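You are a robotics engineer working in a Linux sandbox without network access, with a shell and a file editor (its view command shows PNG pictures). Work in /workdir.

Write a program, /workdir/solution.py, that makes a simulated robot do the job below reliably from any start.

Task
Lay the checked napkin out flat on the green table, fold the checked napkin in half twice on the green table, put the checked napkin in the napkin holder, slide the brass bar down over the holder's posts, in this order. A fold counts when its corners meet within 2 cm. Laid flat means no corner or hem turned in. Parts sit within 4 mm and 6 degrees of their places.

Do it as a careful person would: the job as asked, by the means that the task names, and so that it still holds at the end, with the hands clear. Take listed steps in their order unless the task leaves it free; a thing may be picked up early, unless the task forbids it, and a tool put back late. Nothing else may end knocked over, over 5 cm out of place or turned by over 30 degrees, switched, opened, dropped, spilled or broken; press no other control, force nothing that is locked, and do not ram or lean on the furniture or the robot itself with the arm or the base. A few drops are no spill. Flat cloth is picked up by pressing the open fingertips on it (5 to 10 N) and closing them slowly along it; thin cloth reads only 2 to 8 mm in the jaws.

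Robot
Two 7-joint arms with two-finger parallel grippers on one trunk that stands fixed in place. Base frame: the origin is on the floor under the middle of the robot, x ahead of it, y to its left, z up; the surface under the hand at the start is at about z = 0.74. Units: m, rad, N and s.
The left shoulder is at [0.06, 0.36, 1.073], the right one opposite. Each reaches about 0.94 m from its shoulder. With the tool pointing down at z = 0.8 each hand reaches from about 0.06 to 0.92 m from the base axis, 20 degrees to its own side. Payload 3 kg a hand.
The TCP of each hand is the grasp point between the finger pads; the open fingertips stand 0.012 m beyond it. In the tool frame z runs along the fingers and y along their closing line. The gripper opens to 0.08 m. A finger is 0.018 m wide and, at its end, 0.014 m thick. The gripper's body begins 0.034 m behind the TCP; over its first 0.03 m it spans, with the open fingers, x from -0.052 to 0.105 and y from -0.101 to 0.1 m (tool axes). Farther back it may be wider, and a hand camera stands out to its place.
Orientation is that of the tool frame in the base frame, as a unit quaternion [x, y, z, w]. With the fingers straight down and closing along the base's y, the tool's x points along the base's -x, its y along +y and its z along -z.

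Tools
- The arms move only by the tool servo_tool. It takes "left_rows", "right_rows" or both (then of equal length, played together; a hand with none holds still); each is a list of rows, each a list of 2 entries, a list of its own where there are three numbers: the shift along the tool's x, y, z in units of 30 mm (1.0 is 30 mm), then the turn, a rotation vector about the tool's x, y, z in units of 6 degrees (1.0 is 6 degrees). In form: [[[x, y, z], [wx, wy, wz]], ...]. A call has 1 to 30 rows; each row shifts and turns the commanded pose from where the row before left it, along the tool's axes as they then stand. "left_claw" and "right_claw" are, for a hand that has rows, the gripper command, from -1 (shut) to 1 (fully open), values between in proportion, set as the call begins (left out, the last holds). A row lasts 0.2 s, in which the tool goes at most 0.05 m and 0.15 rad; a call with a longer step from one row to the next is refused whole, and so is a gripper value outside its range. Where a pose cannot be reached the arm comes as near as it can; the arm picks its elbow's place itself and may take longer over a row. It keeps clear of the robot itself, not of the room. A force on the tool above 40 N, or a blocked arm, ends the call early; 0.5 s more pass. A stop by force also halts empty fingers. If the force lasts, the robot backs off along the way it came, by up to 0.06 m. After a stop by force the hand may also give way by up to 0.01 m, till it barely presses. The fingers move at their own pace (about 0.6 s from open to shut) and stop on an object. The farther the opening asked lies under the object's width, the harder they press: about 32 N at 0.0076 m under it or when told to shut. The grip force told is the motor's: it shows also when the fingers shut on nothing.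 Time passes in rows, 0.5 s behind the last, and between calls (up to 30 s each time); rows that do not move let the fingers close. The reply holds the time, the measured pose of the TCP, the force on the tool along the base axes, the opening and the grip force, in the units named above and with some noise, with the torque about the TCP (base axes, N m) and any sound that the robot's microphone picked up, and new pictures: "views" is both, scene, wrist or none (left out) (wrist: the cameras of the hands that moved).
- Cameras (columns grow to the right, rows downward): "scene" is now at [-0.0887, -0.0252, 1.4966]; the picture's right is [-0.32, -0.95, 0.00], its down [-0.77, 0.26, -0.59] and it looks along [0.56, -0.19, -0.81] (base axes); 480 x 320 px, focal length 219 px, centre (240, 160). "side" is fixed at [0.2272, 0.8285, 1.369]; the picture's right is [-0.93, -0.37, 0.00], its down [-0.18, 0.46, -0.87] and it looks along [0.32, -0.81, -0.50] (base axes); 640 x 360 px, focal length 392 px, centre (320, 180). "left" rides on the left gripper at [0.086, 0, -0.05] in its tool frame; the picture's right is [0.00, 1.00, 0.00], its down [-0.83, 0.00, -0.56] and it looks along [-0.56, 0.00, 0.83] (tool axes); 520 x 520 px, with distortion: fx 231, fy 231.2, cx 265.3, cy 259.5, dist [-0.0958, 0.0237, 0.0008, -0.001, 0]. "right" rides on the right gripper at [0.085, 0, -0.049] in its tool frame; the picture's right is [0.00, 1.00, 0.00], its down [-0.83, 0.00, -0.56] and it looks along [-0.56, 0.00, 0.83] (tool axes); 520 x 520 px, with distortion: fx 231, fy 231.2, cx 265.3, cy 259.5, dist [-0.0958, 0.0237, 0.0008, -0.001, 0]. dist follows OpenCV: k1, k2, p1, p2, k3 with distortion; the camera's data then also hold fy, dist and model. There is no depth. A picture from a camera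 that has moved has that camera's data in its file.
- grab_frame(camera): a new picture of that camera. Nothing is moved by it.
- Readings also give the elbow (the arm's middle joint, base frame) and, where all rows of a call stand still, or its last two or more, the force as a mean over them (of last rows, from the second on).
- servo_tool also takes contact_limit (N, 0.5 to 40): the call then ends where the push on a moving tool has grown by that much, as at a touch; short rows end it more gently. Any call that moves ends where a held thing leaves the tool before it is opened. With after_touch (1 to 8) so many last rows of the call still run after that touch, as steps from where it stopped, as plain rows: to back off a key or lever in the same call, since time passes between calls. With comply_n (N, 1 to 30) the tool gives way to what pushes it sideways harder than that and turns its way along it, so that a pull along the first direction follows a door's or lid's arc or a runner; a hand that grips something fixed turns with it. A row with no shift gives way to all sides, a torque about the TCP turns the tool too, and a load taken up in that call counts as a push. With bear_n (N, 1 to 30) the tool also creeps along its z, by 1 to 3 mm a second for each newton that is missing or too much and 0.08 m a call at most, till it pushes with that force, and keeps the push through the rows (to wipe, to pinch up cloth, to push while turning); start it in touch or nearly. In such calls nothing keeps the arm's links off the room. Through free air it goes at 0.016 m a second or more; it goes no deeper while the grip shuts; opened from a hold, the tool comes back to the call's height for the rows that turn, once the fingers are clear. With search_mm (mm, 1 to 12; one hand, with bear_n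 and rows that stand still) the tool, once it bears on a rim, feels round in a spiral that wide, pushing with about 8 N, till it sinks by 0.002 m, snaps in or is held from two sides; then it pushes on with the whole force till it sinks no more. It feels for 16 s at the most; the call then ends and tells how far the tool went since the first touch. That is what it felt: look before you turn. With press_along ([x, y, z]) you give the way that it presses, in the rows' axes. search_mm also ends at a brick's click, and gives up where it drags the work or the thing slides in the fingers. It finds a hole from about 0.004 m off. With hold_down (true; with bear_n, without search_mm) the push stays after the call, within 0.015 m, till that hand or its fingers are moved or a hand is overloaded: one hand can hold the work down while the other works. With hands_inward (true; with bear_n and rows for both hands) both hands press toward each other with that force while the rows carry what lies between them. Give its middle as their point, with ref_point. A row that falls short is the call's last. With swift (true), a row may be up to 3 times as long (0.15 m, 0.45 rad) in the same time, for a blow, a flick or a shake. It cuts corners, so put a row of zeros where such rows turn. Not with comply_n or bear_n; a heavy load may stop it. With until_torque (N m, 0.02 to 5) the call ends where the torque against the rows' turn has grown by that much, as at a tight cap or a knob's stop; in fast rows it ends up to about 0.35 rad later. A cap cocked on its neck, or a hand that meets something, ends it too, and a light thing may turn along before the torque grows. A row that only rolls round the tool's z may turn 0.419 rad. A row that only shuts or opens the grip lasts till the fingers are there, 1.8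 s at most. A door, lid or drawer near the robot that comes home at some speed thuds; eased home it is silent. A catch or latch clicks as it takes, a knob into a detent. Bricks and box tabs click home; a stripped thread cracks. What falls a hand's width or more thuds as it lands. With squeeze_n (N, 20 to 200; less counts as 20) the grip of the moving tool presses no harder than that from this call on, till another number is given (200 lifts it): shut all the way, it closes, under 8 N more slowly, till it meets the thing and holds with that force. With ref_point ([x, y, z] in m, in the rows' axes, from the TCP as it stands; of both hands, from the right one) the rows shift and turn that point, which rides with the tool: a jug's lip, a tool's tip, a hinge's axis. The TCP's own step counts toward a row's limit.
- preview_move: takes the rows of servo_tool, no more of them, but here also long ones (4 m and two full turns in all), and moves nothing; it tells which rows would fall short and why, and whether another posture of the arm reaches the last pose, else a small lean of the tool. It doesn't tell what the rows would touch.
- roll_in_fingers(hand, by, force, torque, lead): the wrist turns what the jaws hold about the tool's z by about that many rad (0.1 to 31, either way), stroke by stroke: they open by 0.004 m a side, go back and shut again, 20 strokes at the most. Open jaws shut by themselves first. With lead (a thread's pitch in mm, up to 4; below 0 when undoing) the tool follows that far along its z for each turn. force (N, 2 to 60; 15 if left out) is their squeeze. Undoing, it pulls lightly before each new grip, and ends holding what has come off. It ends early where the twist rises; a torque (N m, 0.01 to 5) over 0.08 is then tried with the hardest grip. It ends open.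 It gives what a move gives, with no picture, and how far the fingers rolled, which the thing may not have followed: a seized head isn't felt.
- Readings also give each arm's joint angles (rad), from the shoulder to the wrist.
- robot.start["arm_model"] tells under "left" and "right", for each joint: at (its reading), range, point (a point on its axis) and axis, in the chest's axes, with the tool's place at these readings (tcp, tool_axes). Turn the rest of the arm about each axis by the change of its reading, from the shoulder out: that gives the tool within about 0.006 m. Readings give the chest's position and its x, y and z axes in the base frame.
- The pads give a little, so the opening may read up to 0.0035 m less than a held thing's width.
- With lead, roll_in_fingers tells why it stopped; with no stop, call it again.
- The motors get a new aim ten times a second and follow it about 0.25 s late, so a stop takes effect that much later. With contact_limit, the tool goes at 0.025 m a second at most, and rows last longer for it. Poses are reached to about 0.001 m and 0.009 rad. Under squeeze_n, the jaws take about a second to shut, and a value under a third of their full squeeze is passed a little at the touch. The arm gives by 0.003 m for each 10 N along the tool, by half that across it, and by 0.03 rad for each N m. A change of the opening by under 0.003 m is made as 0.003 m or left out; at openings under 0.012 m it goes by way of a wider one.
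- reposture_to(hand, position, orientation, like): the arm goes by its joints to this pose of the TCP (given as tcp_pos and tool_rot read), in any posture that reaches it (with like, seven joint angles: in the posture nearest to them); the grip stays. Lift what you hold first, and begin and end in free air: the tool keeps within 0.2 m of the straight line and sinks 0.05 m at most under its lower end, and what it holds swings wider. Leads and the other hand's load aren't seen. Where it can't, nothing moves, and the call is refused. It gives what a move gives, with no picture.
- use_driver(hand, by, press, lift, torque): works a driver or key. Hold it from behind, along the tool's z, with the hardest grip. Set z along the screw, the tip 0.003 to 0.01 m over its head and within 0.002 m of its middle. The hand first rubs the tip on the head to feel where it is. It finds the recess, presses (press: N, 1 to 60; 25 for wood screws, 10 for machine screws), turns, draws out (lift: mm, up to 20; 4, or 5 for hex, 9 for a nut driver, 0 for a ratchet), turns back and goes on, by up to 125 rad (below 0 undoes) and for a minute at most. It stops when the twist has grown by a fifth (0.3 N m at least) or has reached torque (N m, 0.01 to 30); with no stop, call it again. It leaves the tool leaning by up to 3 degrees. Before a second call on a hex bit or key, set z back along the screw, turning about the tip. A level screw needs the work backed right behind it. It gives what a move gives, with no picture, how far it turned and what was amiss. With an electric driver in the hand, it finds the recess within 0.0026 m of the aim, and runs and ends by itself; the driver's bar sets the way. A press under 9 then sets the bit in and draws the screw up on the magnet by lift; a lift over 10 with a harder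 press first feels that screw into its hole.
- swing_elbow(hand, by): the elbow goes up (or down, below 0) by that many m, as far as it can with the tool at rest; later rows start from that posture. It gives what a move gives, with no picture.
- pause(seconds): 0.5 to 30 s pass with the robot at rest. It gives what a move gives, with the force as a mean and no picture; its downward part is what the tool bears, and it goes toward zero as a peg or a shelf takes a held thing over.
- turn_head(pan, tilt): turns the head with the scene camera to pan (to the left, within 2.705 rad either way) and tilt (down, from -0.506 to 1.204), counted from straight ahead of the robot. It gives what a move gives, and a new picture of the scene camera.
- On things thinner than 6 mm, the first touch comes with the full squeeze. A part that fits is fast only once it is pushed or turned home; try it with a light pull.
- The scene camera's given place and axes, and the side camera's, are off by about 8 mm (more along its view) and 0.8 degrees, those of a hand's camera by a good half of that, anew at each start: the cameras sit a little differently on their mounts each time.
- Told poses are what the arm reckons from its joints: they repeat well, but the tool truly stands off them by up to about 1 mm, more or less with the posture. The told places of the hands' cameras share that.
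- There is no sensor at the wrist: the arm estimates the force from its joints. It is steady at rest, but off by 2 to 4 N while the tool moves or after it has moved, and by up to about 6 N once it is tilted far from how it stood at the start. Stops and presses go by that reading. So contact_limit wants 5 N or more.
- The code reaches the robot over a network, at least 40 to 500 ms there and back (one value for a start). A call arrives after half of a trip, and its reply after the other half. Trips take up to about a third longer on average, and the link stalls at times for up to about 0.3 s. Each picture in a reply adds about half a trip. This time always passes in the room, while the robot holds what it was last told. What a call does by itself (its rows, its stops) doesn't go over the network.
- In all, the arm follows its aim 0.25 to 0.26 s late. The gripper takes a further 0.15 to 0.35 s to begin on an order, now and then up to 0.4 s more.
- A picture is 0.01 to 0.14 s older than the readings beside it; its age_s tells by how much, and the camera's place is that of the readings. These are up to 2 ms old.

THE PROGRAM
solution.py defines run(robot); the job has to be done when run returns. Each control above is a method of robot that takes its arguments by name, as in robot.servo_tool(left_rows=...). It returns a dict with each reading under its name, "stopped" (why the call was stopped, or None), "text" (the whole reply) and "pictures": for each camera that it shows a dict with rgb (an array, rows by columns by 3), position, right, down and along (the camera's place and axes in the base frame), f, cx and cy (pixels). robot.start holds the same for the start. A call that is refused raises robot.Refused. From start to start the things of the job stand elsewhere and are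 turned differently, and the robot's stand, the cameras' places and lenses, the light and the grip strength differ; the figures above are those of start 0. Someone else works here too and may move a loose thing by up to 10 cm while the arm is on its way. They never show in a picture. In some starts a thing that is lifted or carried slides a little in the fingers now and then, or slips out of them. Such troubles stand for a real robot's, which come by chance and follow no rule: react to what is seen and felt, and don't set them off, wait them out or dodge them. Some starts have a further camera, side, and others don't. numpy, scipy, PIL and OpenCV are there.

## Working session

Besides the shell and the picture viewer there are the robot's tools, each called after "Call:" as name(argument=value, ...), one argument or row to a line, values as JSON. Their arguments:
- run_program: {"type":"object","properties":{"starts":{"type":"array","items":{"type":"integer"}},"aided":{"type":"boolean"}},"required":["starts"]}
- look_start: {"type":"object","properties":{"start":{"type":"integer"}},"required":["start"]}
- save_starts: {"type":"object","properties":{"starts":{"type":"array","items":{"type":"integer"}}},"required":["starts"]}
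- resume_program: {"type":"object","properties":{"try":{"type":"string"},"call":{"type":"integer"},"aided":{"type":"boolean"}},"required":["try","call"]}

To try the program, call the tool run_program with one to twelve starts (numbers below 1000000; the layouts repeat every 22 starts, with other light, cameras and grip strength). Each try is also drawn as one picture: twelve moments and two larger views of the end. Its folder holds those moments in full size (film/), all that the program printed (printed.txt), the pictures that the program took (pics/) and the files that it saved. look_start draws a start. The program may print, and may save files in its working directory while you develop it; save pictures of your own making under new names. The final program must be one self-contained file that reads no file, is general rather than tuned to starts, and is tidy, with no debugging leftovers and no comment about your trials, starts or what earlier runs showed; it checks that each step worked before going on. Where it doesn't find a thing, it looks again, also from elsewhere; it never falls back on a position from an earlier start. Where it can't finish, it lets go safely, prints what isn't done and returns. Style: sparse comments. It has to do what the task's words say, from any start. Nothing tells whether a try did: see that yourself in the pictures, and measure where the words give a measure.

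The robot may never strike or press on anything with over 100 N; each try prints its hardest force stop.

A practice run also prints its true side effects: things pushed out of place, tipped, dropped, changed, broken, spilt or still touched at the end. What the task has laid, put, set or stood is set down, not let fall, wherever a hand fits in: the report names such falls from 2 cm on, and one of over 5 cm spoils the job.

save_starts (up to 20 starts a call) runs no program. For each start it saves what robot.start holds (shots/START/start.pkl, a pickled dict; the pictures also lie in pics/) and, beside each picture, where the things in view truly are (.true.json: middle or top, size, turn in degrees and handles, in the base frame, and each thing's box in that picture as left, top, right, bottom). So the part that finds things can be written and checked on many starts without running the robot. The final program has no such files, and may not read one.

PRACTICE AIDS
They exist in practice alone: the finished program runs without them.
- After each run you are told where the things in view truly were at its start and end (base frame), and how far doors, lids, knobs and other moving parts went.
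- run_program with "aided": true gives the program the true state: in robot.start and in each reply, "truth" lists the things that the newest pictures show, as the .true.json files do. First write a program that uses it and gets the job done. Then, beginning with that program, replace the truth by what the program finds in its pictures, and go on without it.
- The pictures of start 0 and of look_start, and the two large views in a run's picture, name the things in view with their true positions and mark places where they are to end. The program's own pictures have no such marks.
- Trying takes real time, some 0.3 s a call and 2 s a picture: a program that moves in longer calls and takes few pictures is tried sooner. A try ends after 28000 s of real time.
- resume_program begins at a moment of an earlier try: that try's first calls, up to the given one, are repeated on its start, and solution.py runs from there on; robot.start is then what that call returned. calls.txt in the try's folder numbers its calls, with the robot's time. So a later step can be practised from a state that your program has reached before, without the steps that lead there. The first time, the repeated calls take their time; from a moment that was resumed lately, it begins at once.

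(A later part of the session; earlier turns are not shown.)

```bash
cd /workdir; cat src/cloth.py src/job.py
```

```text
class Cloth(Station):
    """The ways to handle cloth. Grips give, for each hand, the fingertips' place and the rotation."""

    def __init__(self, robot):
        super().__init__(robot)
        self.missed = []

    def grip(self, hand, xy, yaw, partner=None, slide=0):
        """The grip at this place, or None if the hand can't set both fingertips down there and then slide so far."""
        rot = stance(hand, xyz(xy, self.surface(xy) + 0.012), yaw, partner)
        if xy[0] < self.front + 0.02 or abs(rot.apply([0, 1, 0])[2]) > 0.03 or norm(yaw_lean(rot)[1]) > 28:
            return None
        return (np.array(xy), rot) if self.is_clear([(tip_at(p, self.surface(xy), rot), rot) for p in (xy, xy + slide)]) else None

    def single_grip(self, xy, closing):
        yaw = either_way("right", xy, closing)
        return self.grip("right", xy, yaw) or self.grip("right", xy, comfortable("right", xy, yaw + 180))

    def double_grip(self, ends, shape=None, slide=0):
        """Grips at both ends that close across the line between them, with the cameras facing apart where they can.
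        Given the outline, they may turn and shift a little to get a hold."""
        chord, slack = heading(ends[1] - ends[0]), (0, 15, -15, 30, -30) if shape else (0,)
        if not -135 < chord < -20 or norm(ends[1] - SHOULDER["right"]) < 0.39:
            return None
        grips = {}
        for hand, end, other, yaws in zip(HANDS, ends, ends[::-1], ((chord, chord - 180), (chord + 180, chord))):
            for yaw in (comfortable(hand, end, yaw + off) for off in slack for yaw in yaws):
                if not grips.get(hand) and abs(wrap(yaw - chord, 180)) < max(slack) + 5 and self.grip(hand, end, yaw, other, slide):
                    grips[hand] = self.grip(hand, shape.bite(end, yaw + 90) if shape else end, yaw, other)
            if not grips.get(hand):
                return None
        return grips if not shape or norm(grips["left"][0] - grips["right"][0]) > 0.16 else None

    def over(self, grips, *heights):
        return {hand: [(tip_at(xy, self.surface(xy) + z, rot), rot) for z in heights] for hand, (xy, rot) in grips.items()}

    def approach(self, grips):
        return self.arcs({hand: way[0] for hand, way in self.over(grips, 0.06).items()})

    def reachable(self, grips):
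        return bool(grips) and self.fits({hand: self.approach(grips)[hand] + way for hand, way in self.over(grips, 0.004).items()})

    def touch(self, grips, opening, force):
        arrived = self.bot.move(self.approach(grips), **claws(grips, opening))
        if arrived:
            self.bot.move(self.over(grips, 0.02, 0.011), step=0.03)
            self.press(grips, force)
        return arrived

    def press(self, grips, force):
        """Sets the fingertips on the cloth with this force, and rolls each hand until both its fingers bear alike."""
        bot = self.bot
        bot.move(self.over(grips, 0.0075))
        unloaded = {hand: bot.roll(hand) for hand in grips}
        bot.move({hand: (bot.pos(hand) - (0.005 + 0.00025 * force) * UP, None) for hand in grips}, step=0.003)
        for i in range(7):
            errors = {hand: (force - bot.force(hand)[2], bot.roll(hand) - unloaded[hand]) for hand in grips}
            if all(abs(lack) < 1 + 0.1 * force and abs(roll) < 0.0012 for hand, (lack, roll) in errors.items()):
                break
            unloaded = {hand: bot.roll(hand) for hand in grips}
            bot.move({hand: (bot.pos(hand) - np.clip(0.00025 * lack, -0.004, 0.004) * UP, bot.rot(hand) * Rot.from_rotvec([-roll, 0, 0]))
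                      for hand, (lack, roll) in errors.items()}, step=0.002)
        st(bot, 'touch%d %s' % (i, np.array([1000 * bot.roll(hand) for hand in grips]).round(0)))  #dev

    def holds(self, hands, least=0.0008):
        return all(self.bot.gap(hand) > least for hand in hands)

    def pinch(self, grips, gaps=(BITE,), force=12, anchor=(0, 0), least=0.0008):
        """Gathers cloth between the fingertips, closing through these gaps, and lifts it a little.
        With an anchor, a level direction, the finger on that side stays put while the other one comes to it."""
        bot, anchor = self.bot, xyz(anchor, 0)
        if not self.touch(grips, gaps[0], force):
            self.missed += [xy for xy, _ in grips.values()]
            return False
        for wider, gap in zip(gaps, [*gaps[1:], 0]):
            shifts = np.outer((0.3, 0.7, 1, 1) if anchor.any() else [0], anchor) * (wider - max(gap, 0.004)) / 2
            if not bot.shift(grips, *shifts, **claws(grips, gap)):
                bot.move({hand: (bot.pos(hand) - 0.00025 * (force - bot.force(hand)[2]) * UP, None) for hand in grips})
            DEV['each'](bot, gap)  #dev
        for _ in range(3):
            if any(bot.gap(hand) > 0.008 for hand in grips):
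                bot.jaws(grips, 0)
        st(bot, 'shut')  #dev
        held = self.holds(grips, least)
        bot.shift(grips, held * (0.03 * UP + 0.02 * anchor), step=0.01)
        st(bot, 'lift')  #dev
        if held and self.holds(grips):
            self.missed = []
            return True
        log('MISS')  #dev
        self.missed += [xy for hand, (xy, _) in grips.items() if not self.holds([hand], least)]
        bot.move(self.over(grips, 0.006), step=0.01)
        self.let_go(grips, gaps[0])
        return False

    def let_go(self, hands, opening=0.07, away=(0, 0)):
        self.bot.jaws(hands, opening)
        self.bot.shift(hands, xyz(away, 0) * 0.015 + 0.01 * UP, xyz(away, 0) * 0.03 + 0.05 * UP, step=0.02)

    def stroke(self, hand, grip, goal, force, turn=0):
        """Presses the open fingertips on the cloth and slides it over the table, until they are at the goal."""
        bot = self.bot
        if self.touch({hand: grip}, 0.08, force):
            goal = bot.pos(hand) + xyz(goal - grip[0], 0), level(turn) * grip[1]
            bot.move({hand: goal}, step=0.009, turn=4, **({"bear_n": force} if turn else {}))
            st(bot, 'stroked')  #dev
            bot.shift([hand], 0.05 * UP, step=0.025)

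    def smooth(self, grips, way, force):
        """Sets the shut fingertips down and opens them: one holds the cloth, while the other strokes it this way."""
        self.press(grips, force)
        for opening in np.linspace(0.004, 0.08, 6)[1:]:
            self.bot.shift(grips, *np.outer((0.3, 0.7, 1, 1), xyz(way, 0)) * 0.0076, **claws(grips, opening))
        st(self.bot, 'smoothed')  #dev
        self.bot.shift(grips, 0.05 * UP)

    def chord(self):
        return (self.bot.tips("right") - self.bot.tips("left"))[:2]

    def abreast(self, stations):
        """Ways for both hands through stations: the left fingertips' place and height, and the heading to the right ones."""
        ways = {hand: [] for hand in HANDS}
        for left, z, across in stations:
            ends = left, left + norm(self.chord()) * towards(across)
            for hand, xy, other in zip(HANDS, ends, ends[::-1]):
                yaw = yaw_lean(self.bot.rot(hand))[0] + across - heading(self.chord())
                rot = stance(hand, xyz(xy, TABLE + z + 0.012), comfortable(hand, xy, yaw), other)
                ways[hand].append((tip_at(xy, TABLE + z, rot), rot))
        return ways

    def carry(self, stations, step):
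        return self.bot.move(self.abreast(stations), step=step)

    def lay(self, ways, step):
        """Goes down these ways; after a stop it still goes on to their ends, so that nothing is let go from high up."""
        if not self.bot.move(ways, step=step):
            self.bot.move({hand: way[-1] for hand, way in ways.items()}, step=step)
        st(self.bot, 'laid')  #dev

    def first_fitting(self, plans):
        """The first of these lists of stations that both hands can go through."""
        return next((stations for stations in plans if self.fits(self.abreast(stations))), plans[-1])


class Flattening(Cloth):
    """Opens the napkin step by step: by one tip while no hem shows, then by the ends of a hem."""

    def __init__(self, robot):
        super().__init__(robot)
        self.moves_left = 80
        self.moves_left = DEV['moves']  #dev
        self.released, self.trailing = [], np.zeros(2)

    def doubt(self, xy):
        return sum(norm(xy - other) < 0.015 for other in self.missed)

    def corners(self, shape):
        """Near left, near right, far right and far left."""
        return shape.corners(-U - W)

    def trail(self, shape, tips):
        """Lifts the napkin by one tip and lays it down trailing, with its lowest corner on the track."""
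        bot, options = self.bot, []
        middle = [dict(at=shape.centre - 0.045 * towards(a), inward=towards(a), score=-1) for a in (0, 45, 90, 135)]
        for tip in tips + middle:
            closing = heading(tip["inward"])
            grip = self.single_grip(shape.bite(tip["at"] + 0.045 * tip["inward"], closing), closing)
            if grip:
                cramped = max(0.43 - norm(grip[0] - SHOULDER["right"]), 0)
                worth = tip["score"] + 3 * norm(tip["at"] - shape.centre) - 0.5 * self.doubt(grip[0]) - 5 * cramped
                options.append((worth - 0.7 * tip.get("held", 0), grip, tip["score"]))
        if not options:
            raise Failed("the napkin lies out of reach")
        _, grip, score = max(options, key=lambda option: option[0])
        draw(shape, tips, 'trail', [grip[0]])  #dev
        if not self.pinch({"right": grip}):
            return
        way, tail = towards(-68), self.track(0.19, 0.015)
        stations = [xyz(tail + s * way, TABLE + z) for s, z in ((-0.12, 0.47), (0.01, 0.37), (0.26, 0.09), (0.35, 0.03), (0.39, 0.017))]
        poses = [(p, stance("right", p, 25)) for p in stations]
        bot.move({"right": [(bot.pos("right") + 0.2 * UP, None), poses[0]]})
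        self.lay({"right": poses[1:]}, 0.035)
        self.released, self.trailing = [(bot.pos("right")[:2], score)], np.zeros(2)
        self.let_go(["right"], away=way)
        self.napkin = tail + 0.2 * way

    def pairs(self, shape, tips, diagonals):
        """Ways to hold the napkin in two hands, the most promising first."""
        offers = []
        for a, b, odds in shape.hems(tips):
            along = unit(b["at"] - a["at"])
            odds -= (1.5 if shape.share > 0.6 else 0.5) * (left_of(along) @ self.trailing)
            offers.append((a, b, odds, [(0.024, inset) for inset in (0.04, 0.055, 0.07)]))
        for a, b in itertools.combinations(tips if diagonals else [], 2):
            if norm(b["at"] - a["at"]) > 0.32:
                offers.append((a, b, 2 * (a["score"] + b["score"]) + 10 * min(norm(b["at"] - a["at"]), 0.4) - 7.5, [(0.04, 0)]))
        pairs = []
        for a, b, odds, insets in sorted(offers, key=lambda offer: -offer[2])[:8]:
            along = unit(b["at"] - a["at"])
            for short, inset in insets[:1 if shape.share < 0.55 else 3]:
                ends = [(tip["at"] + short * sense * along + inset * left_of(along), tip["score"]) for tip, sense in ((a, 1), (b, -1))]
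                ends, scores = zip(*sorted(ends, key=lambda end: end[0] @ towards(-75)))
                grips = self.double_grip(ends, shape)
                if grips:
                    odds -= 1.5 * sum(self.doubt(xy) for xy, _ in grips.values())
                    break
            pairs.append(dict(odds=odds, ends=ends, scores=scores, grips=grips, hem=inset > 0, body=np.sign((ends[1] - ends[0]) @ along)))
        return sorted(pairs, key=lambda pair: -pair["odds"] - 1.2 * bool(pair["grips"]))

    def raise_taut(self, height, most):
        """Lifts what both hands hold and draws the right hand away until it is taut."""
        bot, left, clear = self.bot, self.bot.tips("left")[:2], self.track(0.2, 0)
        self.carry([(left + 0.3 * (clear - left), 0.4 * height, heading(self.chord())), (clear, height, ACROSS)], 0.045)
        out = xyz(unit(self.chord()), 0)
        if most > norm(self.chord()) and self.holds(HANDS):
            if not bot.shift(["right"], out * (most - norm(self.chord())), step=0.01, contact_limit=6):
                bot.shift(["right"], -0.01 * out)
        log('   span %.3f' % norm(self.chord()))  #dev

    def spread(self, pair, opened, body):
        """Hangs the napkin between both hands and lays it down, trailing toward the far end (body 1) or the near end (-1)."""
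        if not self.pinch(pair["grips"]):
            return False
        height = 0.3 if opened else 0.35
        self.raise_taut(height, 0.32 if opened else 0.41)
        way = ((0, height), (0.025, height - 0.035), (height - 0.08, 0.075), (height, 0.04), (0.41, 0.025), (0.44, 0.008))
        stations = self.first_fitting([[(self.track(scale * (0.44 - s if body > 0 else s), across), z, ACROSS) for s, z in way]
                                       for scale in (1, 0.95, 0.88, 0.8) for across in (0.024, 0.045)])
        log('   stations', stations[0][0], stations[-1][0])  #dev
        self.carry(stations[:1], 0.035)
        self.lay(self.abreast(stations[1:]), 0.025)
        self.released = [(self.bot.pos(hand)[:2], score) for hand, score in zip(HANDS, pair["scores"])]
        self.let_go(HANDS, away=-body * U)
        self.trailing = body * U
        self.napkin = stations[-1][0] + 0.14 * (W + body * U)
        return True

    def draw_out(self, shape):
        """Draws the napkin by its trailing hem, which pulls the slack out that the grips have left."""
        corners = self.corners(shape)
        a, b = corners[2:] if self.trailing @ U > 0 else corners[:2]
        inward = left_of(unit(b - a))
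        xy = shape.inside((a + b) / 2, inward, 0.016)
        grip = self.single_grip(xy, heading(b - a))
        draw(shape, [], 'drag', [xy])  #dev
        if grip:
            self.stroke("right", grip, xy - 0.13 * inward, 5)
            self.napkin, self.released = shape.centre - 0.1 * inward, []

    def fetch(self, shape, pair):
        """Draws the napkin over the table by one end of the pair, until both hands can reach the pair."""
        for distance, i, turn in itertools.product(np.arange(0.04, 0.3, 0.03), (0, 1), (0, -20, 20, -40, 40, -60, 60, -80, 80)):
            xy, other = pair["ends"][i], pair["ends"][1 - i]
            out, axle = heading(xy - shape.centre), xy + 1.33 * (shape.centre - xy)
            goal = xy + distance * towards(out + turn)
            swing = wrap(heading(goal - axle) - out)
            follower = goal + norm(other - xy) * towards(heading(other - xy) + swing)
            if not (-0.01 < (goal - self.near) @ W < 0.04 and 0.05 < (goal - self.near) @ U < 0.36
                    and -115 < heading(follower - goal) < -35 and self.double_grip([goal, follower])):
                continue
            closing = heading(other - xy) + 90
            grip = self.single_grip(shape.bite(xy, closing), closing)
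            if not grip or self.doubt(grip[0]):
                continue
            draw(shape, [], 'fetch%.1f' % pair['odds'], [*pair['ends'], goal])  #dev
            if self.pinch({"right": grip}):
< truncated lines 269-355 >
...return False
        way = ((0, 0.19), (0.03, 0.155), (0.09, 0.11), (0.17, 0.06), (0.22, 0.035), (0.25, 0.022), (0.27, 0.013))
        up = grips["left"][0], 0.19, heading(self.chord())
        stations = self.first_fitting([[up] + [(self.track(top - s, 0.04), z, ACROSS) for s, z in way] for top in (0.42, 0.4, 0.38, 0.35)])
        self.carry(stations[:2], 0.03)
        self.bot.call("pause", seconds=1)
        self.lay(self.abreast(stations[2:]), 0.02)
        self.napkin = stations[-1][0] + self.chord() / 2 + 0.07 * U
        self.let_go(HANDS, 0.04)
        self.released, self.trailing = [], U
        return True

    def is_folded(self, shape, length):
        """Tells whether the outline is half a napkin wide and this long, with no layer standing out."""
        short, long = map(norm, shape.sides())
        log('folded?', '%.4f %.4f fill %.3f' % (short, long, shape.area / short / long)); gaps(self.bot, 'FOLDED', False); draw(shape, [], 'folded'); keep(self.bot, shape.view, 'folded')  #dev
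        return 0.145 < short < SIDE / 2 + 0.016 and length - 0.025 < long < length + 0.018 and shape.area > 0.85 * short * long

    def shove(self, hand, shape, goal, turn):
        """Slides the folded napkin's middle to the goal, and turns it."""
        middle, axis = shape.box().mean(0), heading(shape.sides()[1])
        off = sum(unit(out) * (np.clip(norm(out), 0.46, 0.74) - norm(out)) for out in (middle, goal) - SHOULDER[hand])
        off = unit(off) * min(norm(off), 0.03)
        yaw = either_way(hand, (middle + goal) / 2, axis + turn / 2) - turn / 2
        self.stroke(hand, (middle + off, tool(yaw)), goal + norm(off) * towards(heading(off) + turn), 10, 1.06 * turn)
        self.napkin = goal

    def far_edge(self, shape, inset):
        """A place near either end of the folded napkin's far edge, and the direction into the napkin from there."""
        left, right = self.corners(shape)[:1:-1]
        along = unit(right - left)
        inward = -left_of(along)
        return [shape.inside(p, inward, 0) for p in (left + inset * along, right - 0.016 * along)], inward

    def edge_grips(self, edge, inward, span):
        """Grips whose outer and inner fingers stand so far inside this edge."""
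        grips = self.double_grip([p + np.mean(span) * inward for p in edge], slide=np.ptp(span) / 2 * inward)
        return grips if self.reachable(grips) else None

    def gather_edge(self, grips, inward, span):
        """Pushes the edge against the inner fingers, so that all layers rise in one loop."""
        return self.pinch(grips, np.arange(np.ptp(span), 0.012, -0.012), 10, inward, 0.0022)

    def strip_place(self):
        """The place for the strip's middle, as far out as both hands can reach its far end."""
        for along, across in ((0.22, 0.105), (0.21, 0.1), (0.2, 0.095), (0.185, 0.09), (0.17, 0.09)):
            if self.edge_grips([self.track(along + SIDE / 2 + 0.012, across + side) for side in (-0.06, 0.07)], -U, END):
                break
        log('   place', along)  #dev
        return self.track(along, across)

    def fold_over(self, shape, grips, edge, inward):
        """Lays the strip's far end on its near end, and smooths the hem down."""
        if not self.gather_edge(grips, inward, END):
            return False
        bot, across = self.bot, heading(self.chord())
        chord = np.mean([shape.inside(p + SIDE * inward, -inward, 0) - p for p in edge], 0)
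        along, half, held = unit(chord), norm(chord) / 2, END[1]
        top, end = half - held - 0.015, 2 * half - held + 0.002
        way = ((held + 0.045, 0.05), (half - 0.02, top), (half + 0.02, top), (end - 0.035, 0.05), (end, 0.012))
        self.lay(self.abreast([(edge[0] + s * along, z, across) for s, z in way]), 0.02)
        self.napkin = np.mean(edge, 0) + 0.75 * chord
        self.let_go(HANDS, 0.03)
        tilt = Rot.from_rotvec(xyz(-2 * left_of(along), 0), degrees=True)
        grips = {hand: (bot.tips(hand)[:2] - 0.03 * along, tilt * bot.rot(hand)) for hand in HANDS}
        bot.move(self.over(grips, 0.04), **claws(grips, 0.004))
        bot.move(self.over(grips, 0.02, 0.012), step=0.012)
        self.smooth(grips, along, 6)
        return True

    def fold_twice(self):
        """Tells whether both folds were made."""
        self.done = 0
        grips = self.flatten(self.midline_grips)
        self.done = 1
        if not self.fold_along_middle(grips):
            return False
        for _ in range(7):
            shape = self.survey()
            if not self.is_folded(shape, SIDE):
                return False
            axis = heading(shape.sides()[1])
            turn = wrap(heading(U) - axis - 45, 180) + 45
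            edge, inward = self.far_edge(shape, 0.027)
            grips = abs(turn) < 15 and self.edge_grips(edge, inward, END)
            if not grips:
                self.shove(shape, self.strip_place(), axis, turn)
                self.trailing = -W
            elif self.fold_over(shape, grips, edge, inward):
                return True
        return False

    def stow(self, facing):
        """Slides the napkin, whose last fold faces this way, out over the table's left end and takes it from there."""
        self.find_holder()
        end = None
        for _ in range(8):
            shape = self.survey()
            if not self.is_folded(shape, SIDE / 2):
                return False
            self.done = 2
            middle, facing = shape.box().mean(0), facing + wrap(heading(shape.sides()[1]) - facing, 90)
            x, y = self.holder_xy(middle)
            if y < -0.02 and norm(middle - SHOULDER["left"]) > 0.76:
                hand, goal = "right", self.in_holder(0.26, 0 if x > 0.2 else min(y, -0.3))
                turn = wrap(90 - facing + 45, 90) - 45
            else:
                end = end or table_edge(shape.view, self.in_holder(0.26, 0.17), Y) @ Y
                crease = shape.inside(middle + SIDE / 4 * towards(facing), -towards(facing), 0)
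                hand, goal, turn = "left", np.array([self.in_holder(0.25, 0)[0], end + OVERHANG - SIDE / 4]), wrap(90 - facing)
                log('   end %.4f over %.4f turn %.1f' % (end, crease[1] - end, turn))  #dev
                if abs(crease[1] - end - OVERHANG) < 0.008 and abs(turn) < 5:
                    return self.clamp(crease, facing) and self.bring() and self.lies_in_holder()
            self.shove(hand, shape, goal, turn)
            facing += turn
        return False

    def clamp(self, crease, facing):
        """Grips the fold that stands out over the table, with one finger above it and one below."""
        bot, out = self.bot, towards(facing)
        rot, tips = tool(facing - 90, -55 * out), xyz(crease - 0.026 * out, TABLE + 0.003)
        p = tips - rot.apply(0.012 * UP)
        self.go({"left": (p + xyz(0.05 * out, 0.12), rot), "right": (np.array([0.45, -0.3, TABLE + 0.3]), tool())})
        bot.move({"left": (p + xyz(0.05 * out, 0), rot)}, step=0.025, **claws(["left"], 0.07))
        DEV['at']('before')  #dev
        if bot.move({"left": (p, rot)}, step=0.005, contact_limit=8):
            DEV['at']('in')  #dev
            for opening in (0.04, 0.02, 0):
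                bot.jaws(["left"], opening)
        DEV['at']('shut')  #dev
        way = [(p + xyz(-s * out, z), tool(facing - 90, -lean * out)) for s, z, lean in ((0.01, 0.04, 40), (0.04, 0.11, 15), (0.08, 0.23, 0))]
        return bot.move({"left": way}, step=0.015, turn=4)

    def bring(self):
        """Lays what hangs from the left hand into the holder, trailing toward the robot."""
        bot, ahead = self.bot, towards(self.holder[1] - 90)
        way = []
        for x, z, lean in ((0.1, 0.23, 0), (-0.11, 0.23, 0), (-0.11, 0.165, 0), (-0.095, 0.142, 0), (-0.065, 0.122, 5),
                           (-0.02, 0.082, 15), (0.03, 0.038, 25), (0.06, 0.012, 30)):
            rot = tool(heading(ahead) - 90, -lean * ahead)
            way.append((tip_at(self.in_holder(x, 0), FLOOR + z, rot), rot))
        bot.move({"left": way[:2]}, step=0.025)
        DEV['at']('hang')  #dev
        self.lay({"left": way[2:]}, 0.015)
        DEV['at']('laid')  #dev
        bot.jaws(["left"], 0.025)
        bot.shift(["left"], xyz(0.012 * ahead, 0.015), xyz(0.035 * ahead, 0.07), step=0.012)
        DEV['at']('free')  #dev
        self.napkin = self.in_holder(0, 0)
        return True

    def lies_in_holder(self):
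        self.find_holder()
        view = self.bot.view("right")
        keep(self.bot, view, 'in'); corners(self.bot); gaps(self.bot, 'STOWED', False); draw(Outline(view, self.holder[0], FLOOR + 0.006, (0.4, 0.4)), [], 'in')  #dev
        return True

    def bar_in_hand(self, view, expected):
        """The pose of the bar's top face in the tool's axes, measured near the expected one; None if it isn't there."""
        p, rot = self.bot.pos("right"), self.bot.rot("right")
        pose = self.bot.gap("right") > 0.02 and find_held_bar(view, p + rot.apply(expected[0]), rot * expected[1])
        keep(self.bot, view, 'held'); pose and log('   INHAND', 1000 * (rot.inv().apply(pose[0] - p) - expected[0]), (expected[1].inv() * rot.inv() * pose[1]).as_rotvec(degrees=True), miss(self.bot, 'brass bar', (pose[0], heading(pose[1].apply([1, 0, 0])))), self.bot.gap('right'))  #dev
        return pose and (rot.inv().apply(pose[0] - p), rot.inv() * pose[1])

    def draw_bar_back(self, shift):
        """Slides the bar away from the holder, with the fingertips on its top."""
        bot, (top, angle) = self.bot, self.bar
        rot = tool(either_way("right", top, angle))
        bot.move(self.arcs({"right": (tip_at(top, top[2] + 0.015, rot), rot)}), **claws(["right"], 0.06))
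        if not bot.shift(["right"], -0.022 * UP, step=0.005, contact_limit=6):
            bot.shift(["right"], 0 * UP, 0 * UP, shift, step=0.004, bear_n=12)
        st(bot, 'bar drawn')  #dev
        bot.shift(["right"], 0.05 * UP)

    def take_bar(self):
        """Grasps the bar so that the hand's camera sees one of its holes, and gives its pose in the hand, or None."""
        bot, (top, angle) = self.bot, self.bar
        rot = tool(angle, -16 * towards(angle))
        p = tip_at(top[:2] - 0.028 * towards(angle), top[2] - 0.012, rot)
        bot.move(self.arcs({"right": (p + 0.025 * UP, rot)}), **claws(["right"], 0.042))
        bot.move({"right": (p, rot)}, step=0.005, contact_limit=8)
        held = None
        if norm(bot.pos("right") - p) < 0.005:
            bot.jaws(["right"], 0)
            held = rot.inv().apply(top - bot.pos("right")), rot.inv() * level(angle)
            post_in_hole = norm(top[:2] - POST * towards(angle) - self.in_holder(0, -POST)) < 0.01
            held = held if post_in_hole else self.bar_in_hand(bot.view("right"), held)
        st(bot, 'bar taken')  #dev
        return held

    def bar_to(self, held, xy, z, angle):
        """The hand's pose that puts the top face of the held bar there."""
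        rot = level(angle) * held[1].inv()
        return xyz(xy, z) - rot.apply(held[0]), rot

    def thread_bar(self, taken):
        """Slides the held bar down over the posts, or else puts it back where it lay."""
        bot, above, (home, angle) = self.bot, POST_TOP + 0.024, self.bar
        stations = [(home, above + 0.025, angle), (self.holder[0], above + 0.025, self.holder[1])]
        if self.holder_xy(home)[0] < -0.12 and abs(angle - self.holder[1]) < 25:
            low = ((-0.05, SEATED + 0.012), (-0.035, above + 0.004), (0, above + 0.004))
            stations = [(home, SEATED + 0.012, angle)] + [(self.in_holder(x, 0), z, self.holder[1]) for x, z in low]
        way = [self.bar_to(taken, *station) for station in stations]
        bot.move({"right": way}, step=0.025, turn=4)
        for x, y in ((0, 0), (0, 0), (0, 0.002), (0, -0.002), (0.002, 0), (-0.002, 0)):
            view = bot.view("right")
            held = self.bar_in_hand(view, taken)
            pos, rot, agrees = HOLDER.fit(view, self.holder[0], level(self.holder[1]), LYING)
            log('   holder %.2f' % agrees.mean(), miss(bot, 'napkin holder', (pos, heading(rot.apply([1, 0, 0])))))  #dev
            if not held or agrees.mean() < 0.3:
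                break
            self.holder = pos, heading(rot.apply([1, 0, 0]))
            hover, seat = (self.bar_to(held, self.in_holder(x, y), z, self.holder[1]) for z in (above, SEATED - 0.002))
            if not bot.move({"right": hover}, step=0.005, turn=2, contact_limit=9):
                continue
            log('   hover', x, y, bar_off(bot))  #dev
            bot.move({"right": seat}, step=0.005, contact_limit=9)
            st(bot, 'bar down')  #dev
            if bot.pos("right")[2] < seat[0][2] + 0.01 or bot.gap("right") < 0.02:
                return
            bot.move({"right": (hover[0] + 0.02 * UP, None)}, step=0.01)
        if bot.gap("right") > 0.02:
            bot.move({"right": way[::-1]}, step=0.02, turn=4)
            bot.move({"right": self.bar_to(taken, home, home[2] - 0.003, angle)}, step=0.005, contact_limit=8)

    def seat_bar(self):
        for _ in range(12):
            self.find_holder()
            self.find_bar()
            (x, y), z = self.holder_xy(self.bar[0]), self.bar[0][2]
            if abs(x) < 0.006 and abs(y) < 0.008 and z < SEATED + 0.008 and abs(self.bar[1] - self.holder[1]) < 2.5:
                return
            if z < RIM and 0.113 < abs(x) < 0.156:
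                self.draw_bar_back(xyz(self.in_holder(0.165 * np.sign(x), y) - self.bar[0][:2], 0))
                continue
            held = self.take_bar()
            if held:
                self.thread_bar(held)
            self.let_go(["right"], 0.042)
        raise Failed("the bar did not go over the posts")

    def work(self):
        self.find_layout()
        while not DEV['bar'] and not (self.fold_twice() and self.stow()):  #dev=while not (self.fold_twice() and self.stow()):
            if self.moves_left <= 0:
                raise Failed("the folds did not hold")
            self.moves_left -= 1
        self.done = 3
        self.seat_bar()
        self.done = 4

    def withdraw(self):
        """Sets down whatever the hands hold and takes them clear."""
        bot = self.bot
        for hand in HANDS:
            if 0.0008 < bot.gap(hand) < 0.03:
                bot.move({hand: (xyz(bot.pos(hand), TABLE + 0.016), None)}, step=0.005, contact_limit=8)
                self.let_go([hand], 0.05)
        bot.move({hand: (xyz(bot.pos(hand), max(bot.pos(hand)[2], TABLE + 0.2)), None) for hand in HANDS})


STEPS = ("laying the napkin flat", "folding it twice", "putting it in the holder", "sliding the bar over the posts")


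def run(robot):
    job = Job(robot)
    try:
        job.work()
    except (Failed, robot.Refused) as trouble:
        print(f"Stopped: {trouble}. Not done: {', '.join(STEPS[job.done:])}.")
    job.withdraw()
    log('END', job.done, 'real %.0f' % (time.time() - T0), 't %.0f' % job.bot.s['t'])  #dev
```

```bash
cd /workdir; sed -n 262,325p src/cloth.py; echo ------; sed -n 1,32p src/job.py; echo -----; cat src/hands.py src/station.py
```

```text
                continue
            closing = heading(other - xy) + 90
            grip = self.single_grip(shape.bite(xy, closing), closing)
            if not grip or self.doubt(grip[0]):
                continue
            draw(shape, [], 'fetch%.1f' % pair['odds'], [*pair['ends'], goal])  #dev
            if self.pinch({"right": grip}):
                rot = tool(comfortable("right", goal, yaw_lean(grip[1])[0] + swing))
                self.lay(self.over({"right": (goal, rot)}, 0.015, 0.006), 0.02)
                self.released, self.trailing = [(goal, pair["scores"][i])], np.zeros(2)
                self.let_go(["right"], away=unit(goal - axle))
                self.napkin = shape.centre + goal - xy
            return True
        return False

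    def is_flat(self, shape, tips):
        corners = self.corners(shape)
        sides = np.linalg.norm(corners - np.roll(corners, 1, 0), axis=1)
        diagonals = np.linalg.norm(corners[:2] - corners[2:], axis=1)
        if shape.share > 0.9: log('flat?', sides, diagonals, '%.3f' % shape.share, np.array([min(tips, key=lambda t: norm(t['at'] - c))['blunt'] for c in corners]) * 1000, np.array([shape.halfway(*(shape.inside(p + 0.03 * left_of(unit(b - a)), unit(q - p), 0) for p, q in ((a, b), (b, a))))[1] for a, b in zip(corners, np.roll(corners, -1, 0))]))  #dev
        return sides.min() > SIDE - 0.016 and diagonals.min() > 1.414 * SIDE - 0.022 and shape.share > 0.965

    def flatten(self, usable):
        """Goes on until the napkin lies flat and usable gives something for its outline, which is then returned."""
        stale, best, slack = 0, 0, False
        while True:
            shape = self.survey()
            tips = shape.tips()
            log('SURVEY', self.moves_left, 'share %.3f' % shape.share, 'stale', stale)  #dev
            result = self.is_flat(shape, tips) and usable(shape)
            if result:
                draw(shape, tips, 'FLAT')  #dev
                return result
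            if not self.moves_left or time.time() - T0 > DEV['real']: draw(shape, tips, 'end'); self.moves_left = 0  #dev
            if not self.moves_left:
                raise Failed("the napkin did not come to lie flat")
            self.moves_left -= 1
            if slack and shape.share > 0.65:
                self.draw_out(shape)
                slack = False
                continue
            for xy, score in self.released if tips else ():
                tip = min(tips, key=lambda tip: norm(tip["at"] - xy) - 0.3 * norm(tip["at"] - shape.centre))
                tip.update(score=max(tip["score"], 0.8 * score), held=True)
            if shape.share > best + 0.08:
                stale, best = min(stale, 1), shape.share
            opened, slack = shape.share > 0.55, False
            least = (-3.5 if stale < 9 else 9) if opened else (-3, -2.5, -1.5, 0, 9)[min(stale, 4)]
            for pair in self.pairs(shape, tips, diagonals=not stale and shape.share < 0.62)[:5]:
                log('pair %.1f' % pair['odds'], pair['hem'], pair['body'], *pair['ends'], bool(pair['grips']))  #dev
                if pair["odds"] < least:
                    continue
                if self.reachable(pair["grips"]):
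                    flip = -1 if shape.share > 0.8 and stale % 3 == 0 and stale else 1
                    draw(shape, tips, ('diag' if not pair['hem'] else 'flip' if flip < 0 else 'near' if pair['body'] > 0 else 'far') + '%.1f' % pair['odds'], [g[0] for g in pair['grips'].values()])  #dev
                    opened &= pair["hem"]
                    slack = self.spread(pair, opened, flip * pair["body"] if opened else -1)
                elif pair["odds"] < -1 or not self.fetch(shape, pair):
                    continue
                stale += 1
                break
            else:
                self.trail(shape, tips)
                stale, best = 0, 0
------


# How far inside the edge the outer and the inner finger stand: at the strip's end, and at the crease of the second fold.
END, OVERHANG = (-0.004, 0.047), 0.036


class Job(Flattening):
    def __init__(self, robot):
        super().__init__(robot)
        self.done = 0

    def midline_grips(self, shape):
        """Grips near both ends of the line that halves the napkin across the track."""
        corners, ends = self.corners(shape), []
        for near, far, sense in zip(corners[:2], corners[:1:-1], (-1, 1)):
            along = unit(far - near)
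            inward = sense * left_of(along)
            a, b = (shape.inside(p + 0.035 * inward, way, 0) for p, way in ((near, along), (far, -along)))
            middle, count = shape.halfway(a, b)
            log('   halfway %.1f count %.2f len %.3f' % ((middle - (a + b) / 2) @ along * 1000, count, norm(b - a)))  #dev
            middle = middle if abs(count - SIDE / CHECK) < 0.8 else (a + b) / 2
            ends.append(shape.inside(middle - 0.02 * inward, inward, 0) + 0.035 * inward)
        grips = self.double_grip(ends)
        draw(shape, [], 'mid', ends)  #dev
        return grips if self.reachable(grips) else None

    def fold_along_middle(self, grips):
        """Pinches the napkin up along its middle, so that its halves hang together, and lays them down."""
        if not self.pinch(grips, gaps=(0.045,), force=14):
            return False
        way = ((0, 0.19), (0.03, 0.155), (0.09, 0.11), (0.17, 0.06), (0.22, 0.035), (0.25, 0.022), (0.27, 0.013))
        up = grips["left"][0], 0.19, heading(self.chord())
-----


def comfortable(hand, p, yaw):
    """The yaw nearest to this one that leaves the last joint some room at p."""
    middle = heading(p[:2] - SHOULDER[hand]) + WRIST_MIDDLE[hand]
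    return middle + float(np.clip(wrap(yaw - middle), -138, 138))


def either_way(hand, p, closing):
    """Of the two yaws that close the jaws along this heading, the one that is easier on the wrist."""
    middle = heading(p[:2] - SHOULDER[hand]) + WRIST_MIDDLE[hand]
    return middle + wrap(closing - 90 - middle, 180)


def stance(hand, p, yaw, partner=None):
    """The rotation at p with this yaw. The wrist leans away from a partner hand, and as far as the arm's span asks."""
    wanted = 0 if partner is None else 17 * np.sign((partner[:2] - p[:2]) @ towards(yaw))
    degrees = np.array(sorted(range(-50, 51), key=abs))
    leans = np.r_[np.outer(wanted + degrees[:55], towards(yaw)), np.outer(degrees, unit(p[:2] - SHOULDER[hand]))]
    angles = np.radians(np.linalg.norm(leans, axis=1))
    fingers = np.c_[np.radians(leans) * np.sinc(angles / np.pi)[:, None], -np.cos(angles)]
    shoulder = xyz(SHOULDER[hand], SHOULDER_HEIGHT) - p
    spans = np.hypot(np.linalg.norm(np.cross(fingers, shoulder), axis=1) - 0.088, fingers @ shoulder + 0.207)
    possible = (spans > 0.245) & (spans < 0.686)
    return tool(yaw, leans[possible.argmax() if possible.any() else -1])


def tip_at(xy, z, rot):
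    """The TCP's place when the middle of the fingertips' lowest edge is at this place."""
    along, side = rot.apply(UP), rot.apply([1, 0, 0])
    return xyz(xy, z) - 0.012 * along + UP * 0.009 * abs(side[2])


# The napkin is laid along a track beside the holder, where both hands reach: U runs along it and W from left to right.
ACROSS = -60.0
U, W = towards(ACROSS + 90), towards(ACROSS)
PARKED = np.array([0.42, 0.35, TABLE + 0.27])
CAMERA = np.array([0.086, 0, -0.05])


class Failed(Exception):
    pass


class Station:
    """The robot at the table: finds the things there and gets the hands about."""

    def __init__(self, robot):
        self.bot = Bot(robot)
        self.holder = self.bar = None
        self.napkin = np.array([0.55, -0.6])

    def arcs(self, goals):
        """Ways up, across and down to the goals."""
        ways = {}
        for hand, (p, rot) in goals.items():
            here, top = self.bot.pos(hand), TABLE + 0.13
            out = here[:2] - SHOULDER[hand]
            ways[hand] = [(xyz(SHOULDER[hand] + unit(out) * max(norm(out), 0.37), max(here[2], top)), None),
                          (xyz(p, max(p[2], top)), rot), (p, rot)]
        return ways

    def go(self, goals):
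        """Takes empty hands to poses in free air, and untwists the arms where that is needed."""
        bot = self.bot
        bot.move(self.arcs(goals), **claws(goals, 0.08))
        for hand, (p, rot) in goals.items():
            if norm(bot.pos(hand) - p) > 0.015:
                bot.move(self.arcs({hand: (p, rot)}))
            if norm(bot.pos(hand) - p) > 0.015 or abs(bot.s[hand + "_joint angles"][2]) > 0.7:
                log('REPOSTURE', hand, bot.pos(hand), p)  #dev
                bot.reposture(hand, p, rot)

    def look(self, xy, height, yaw=0):
        """A picture by the right hand's camera from above this place, with the left hand out of the way."""
        rot = tool(yaw, -16 * towards(yaw))
        goals = {"left": (PARKED, tool(ACROSS)), "right": (xyz(xy, TABLE + height) - rot.apply(CAMERA), rot)}
        if norm(self.bot.pos("left") - PARKED) < 0.015:
            del goals["left"]
        self.go(goals)
        return self.bot.view("right")

    def overhead(self, xy):
        """The place nearest to xy over which the right camera can stand."""
        out = xy - SHOULDER["right"]
        return SHOULDER["right"] + unit(out) * np.clip(norm(out), 0.32, 0.66)

    def locate(self, name, finder, places, height):
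        """Looks from one place after the other until the thing shows, and then measures it from straight above."""
        for xy in places:
            for _ in range(3):
                pose = finder(self.look(self.overhead(xy), height))
                if not pose:
                    break
                if norm(self.overhead(pose[0][:2]) - self.overhead(xy)) < 0.02:
                    log('FOUND', name, pose, miss(self.bot, name, pose))  #dev
                    return pose
                xy = pose[0][:2]
        raise Failed(f"the {name} was not found")

    def find_holder(self):
        places = [self.holder[0][:2]] if self.holder else []
        places += [np.array(xy) for xy in ((0.45, -0.05), (0.6, -0.1), (0.45, 0.15), (0.45, -0.3), (0.6, -0.4), (0.5, -0.65))]
        self.holder = self.locate("napkin holder", find_holder_in, places, 0.32)

    def find_bar(self):
        places = [self.bar[0][:2]] if self.bar else []
        places += [self.in_holder(x, y) for x, y in ((-0.16, 0), (0, 0), (-0.1, -0.2), (-0.1, 0.15), (0.15, 0), (0.1, -0.25))]
        self.bar = self.locate("brass bar", find_bar_in, places, 0.27)

    def find_layout(self):
        self.go({"left": (PARKED, tool(ACROSS))})
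        self.find_holder()
        poses = ((0.05, 0.06, 0.34, 0), (-0.05, 0.05, 0.27, 170), (0.04, -0.07, 0.35, 90), (-0.06, -0.05, 0.28, 0))
        mount = find_mount([self.look(self.in_holder(x, y), height, yaw) for x, y, height, yaw in poses], *self.holder)
        log('MOUNT', mount)  #dev
        if mount is not None:
            self.bot.mount["right"] = mount
        self.find_holder()
        self.find_bar()
        beside = self.in_holder(0, -0.3)
        self.front = table_edge(self.look(self.overhead(beside - [0.1, 0]), 0.38), beside, -X)[0]
        passing = self.holder[0][:2] + 0.214 * W
        self.near = passing + U * (max(0.293, self.front + 0.028) - passing[0]) / U[0]
        log('LAYOUT', self.front, self.near)  #dev

    def in_holder(self, x, y):
        """A place by the holder's own axes: its posts stand on y."""
        pos, angle = self.holder
        return pos[:2] + x * towards(angle - 90) + y * towards(angle)

    def holder_xy(self, p):
        return level(90 - self.holder[1]).apply(xyz(p, RIM) - self.holder[0])[:2]

    def track(self, along, across):
        return self.near + along * U + across * W

    def surface(self, xy):
        return FLOOR if abs(self.holder_xy(xy)).max() < INSIDE else TABLE

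    def survey(self):
        """The napkin's outline."""
        others = [self.track(0.2, 0.15), self.track(0.1, 0.45), self.holder[0][:2], self.track(0.5, 0.3), self.track(0.5, -0.1)]
        for xy in [self.napkin] + others:
            for height in (0.38, 0.42, 0.5):
                shape = Outline(self.look(self.overhead(xy), height), self.overhead(xy), self.surface(xy) + 0.002)
                if not shape.found:
                    break
                xy = self.napkin = shape.centre
                if shape.whole or height == 0.5:
                    corners(self.bot)  #dev
                    return shape
        raise Failed("the napkin was not found")

    def is_clear(self, poses):
        """Tells whether a gripper in these poses keeps off the holder, its board and the bar."""
        spans = [((x, -0.12, RIM - 0.007), (x, 0.12, RIM - 0.007)) for x in (-0.113, -INSIDE, INSIDE, 0.113)]
        for side in (-1, 1):
            spans += [((-0.113, side * y, RIM), (0.113, side * y, RIM)) for y in (INSIDE, 0.125)]
            spans += [((0, side * POST, RIM), (0, side * POST, POST_TOP)), ((-0.19, side * 0.15, BOARD), (0.118, side * 0.15, BOARD))]
        points = [np.linspace(*(xyz(self.in_holder(x, y), z) for x, y, z in span), 20) for span in spans]
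        points = np.vstack(points + [self.bar[0] + np.outer(np.linspace(-0.135, 0.135, 20), xyz(towards(self.bar[1]), 0))])
        for p, rot in poses:
            x, y, z = rot.inv().apply(points - p).T
            body = (z < -0.029) & (((abs(x + 0.008) < 0.05) & (abs(y) < 0.106)) | ((x > 0) & (x < 0.111) & (abs(y) < 0.022)))
            if (body | ((z < 0.016) & (abs(x) < 0.016) & (abs(y) < 0.058))).any():
                return False
        return True

    def fits(self, ways):
        """Tells whether the arms can go these ways without meeting anything."""
        return all(map(self.is_clear, self.bot.paths(ways, 0.012, 8).values())) and self.bot.can(ways)


def table_edge(view, xy, way):
    """Where the table ends, followed this way from a place on it."""
    ray = xy + np.outer(np.arange(0, 0.4, 0.001), way)
    band = ray[:, None] + np.outer(np.linspace(-0.15, 0.15, 100), left_of(way))
    rgb, seen = view.sample(np.dstack([band, np.full(band.shape[:2], TABLE)]))
    red, blue, _ = view.tints(cv2.blur(rgb, (3, 3)))
    green = (seen & (abs(red) < 0.1) & (abs(blue) < 0.12)).mean(1) > 0.25
    return ray[::-1][ndimage.binary_opening(green, iterations=15)[::-1].argmax()]
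```

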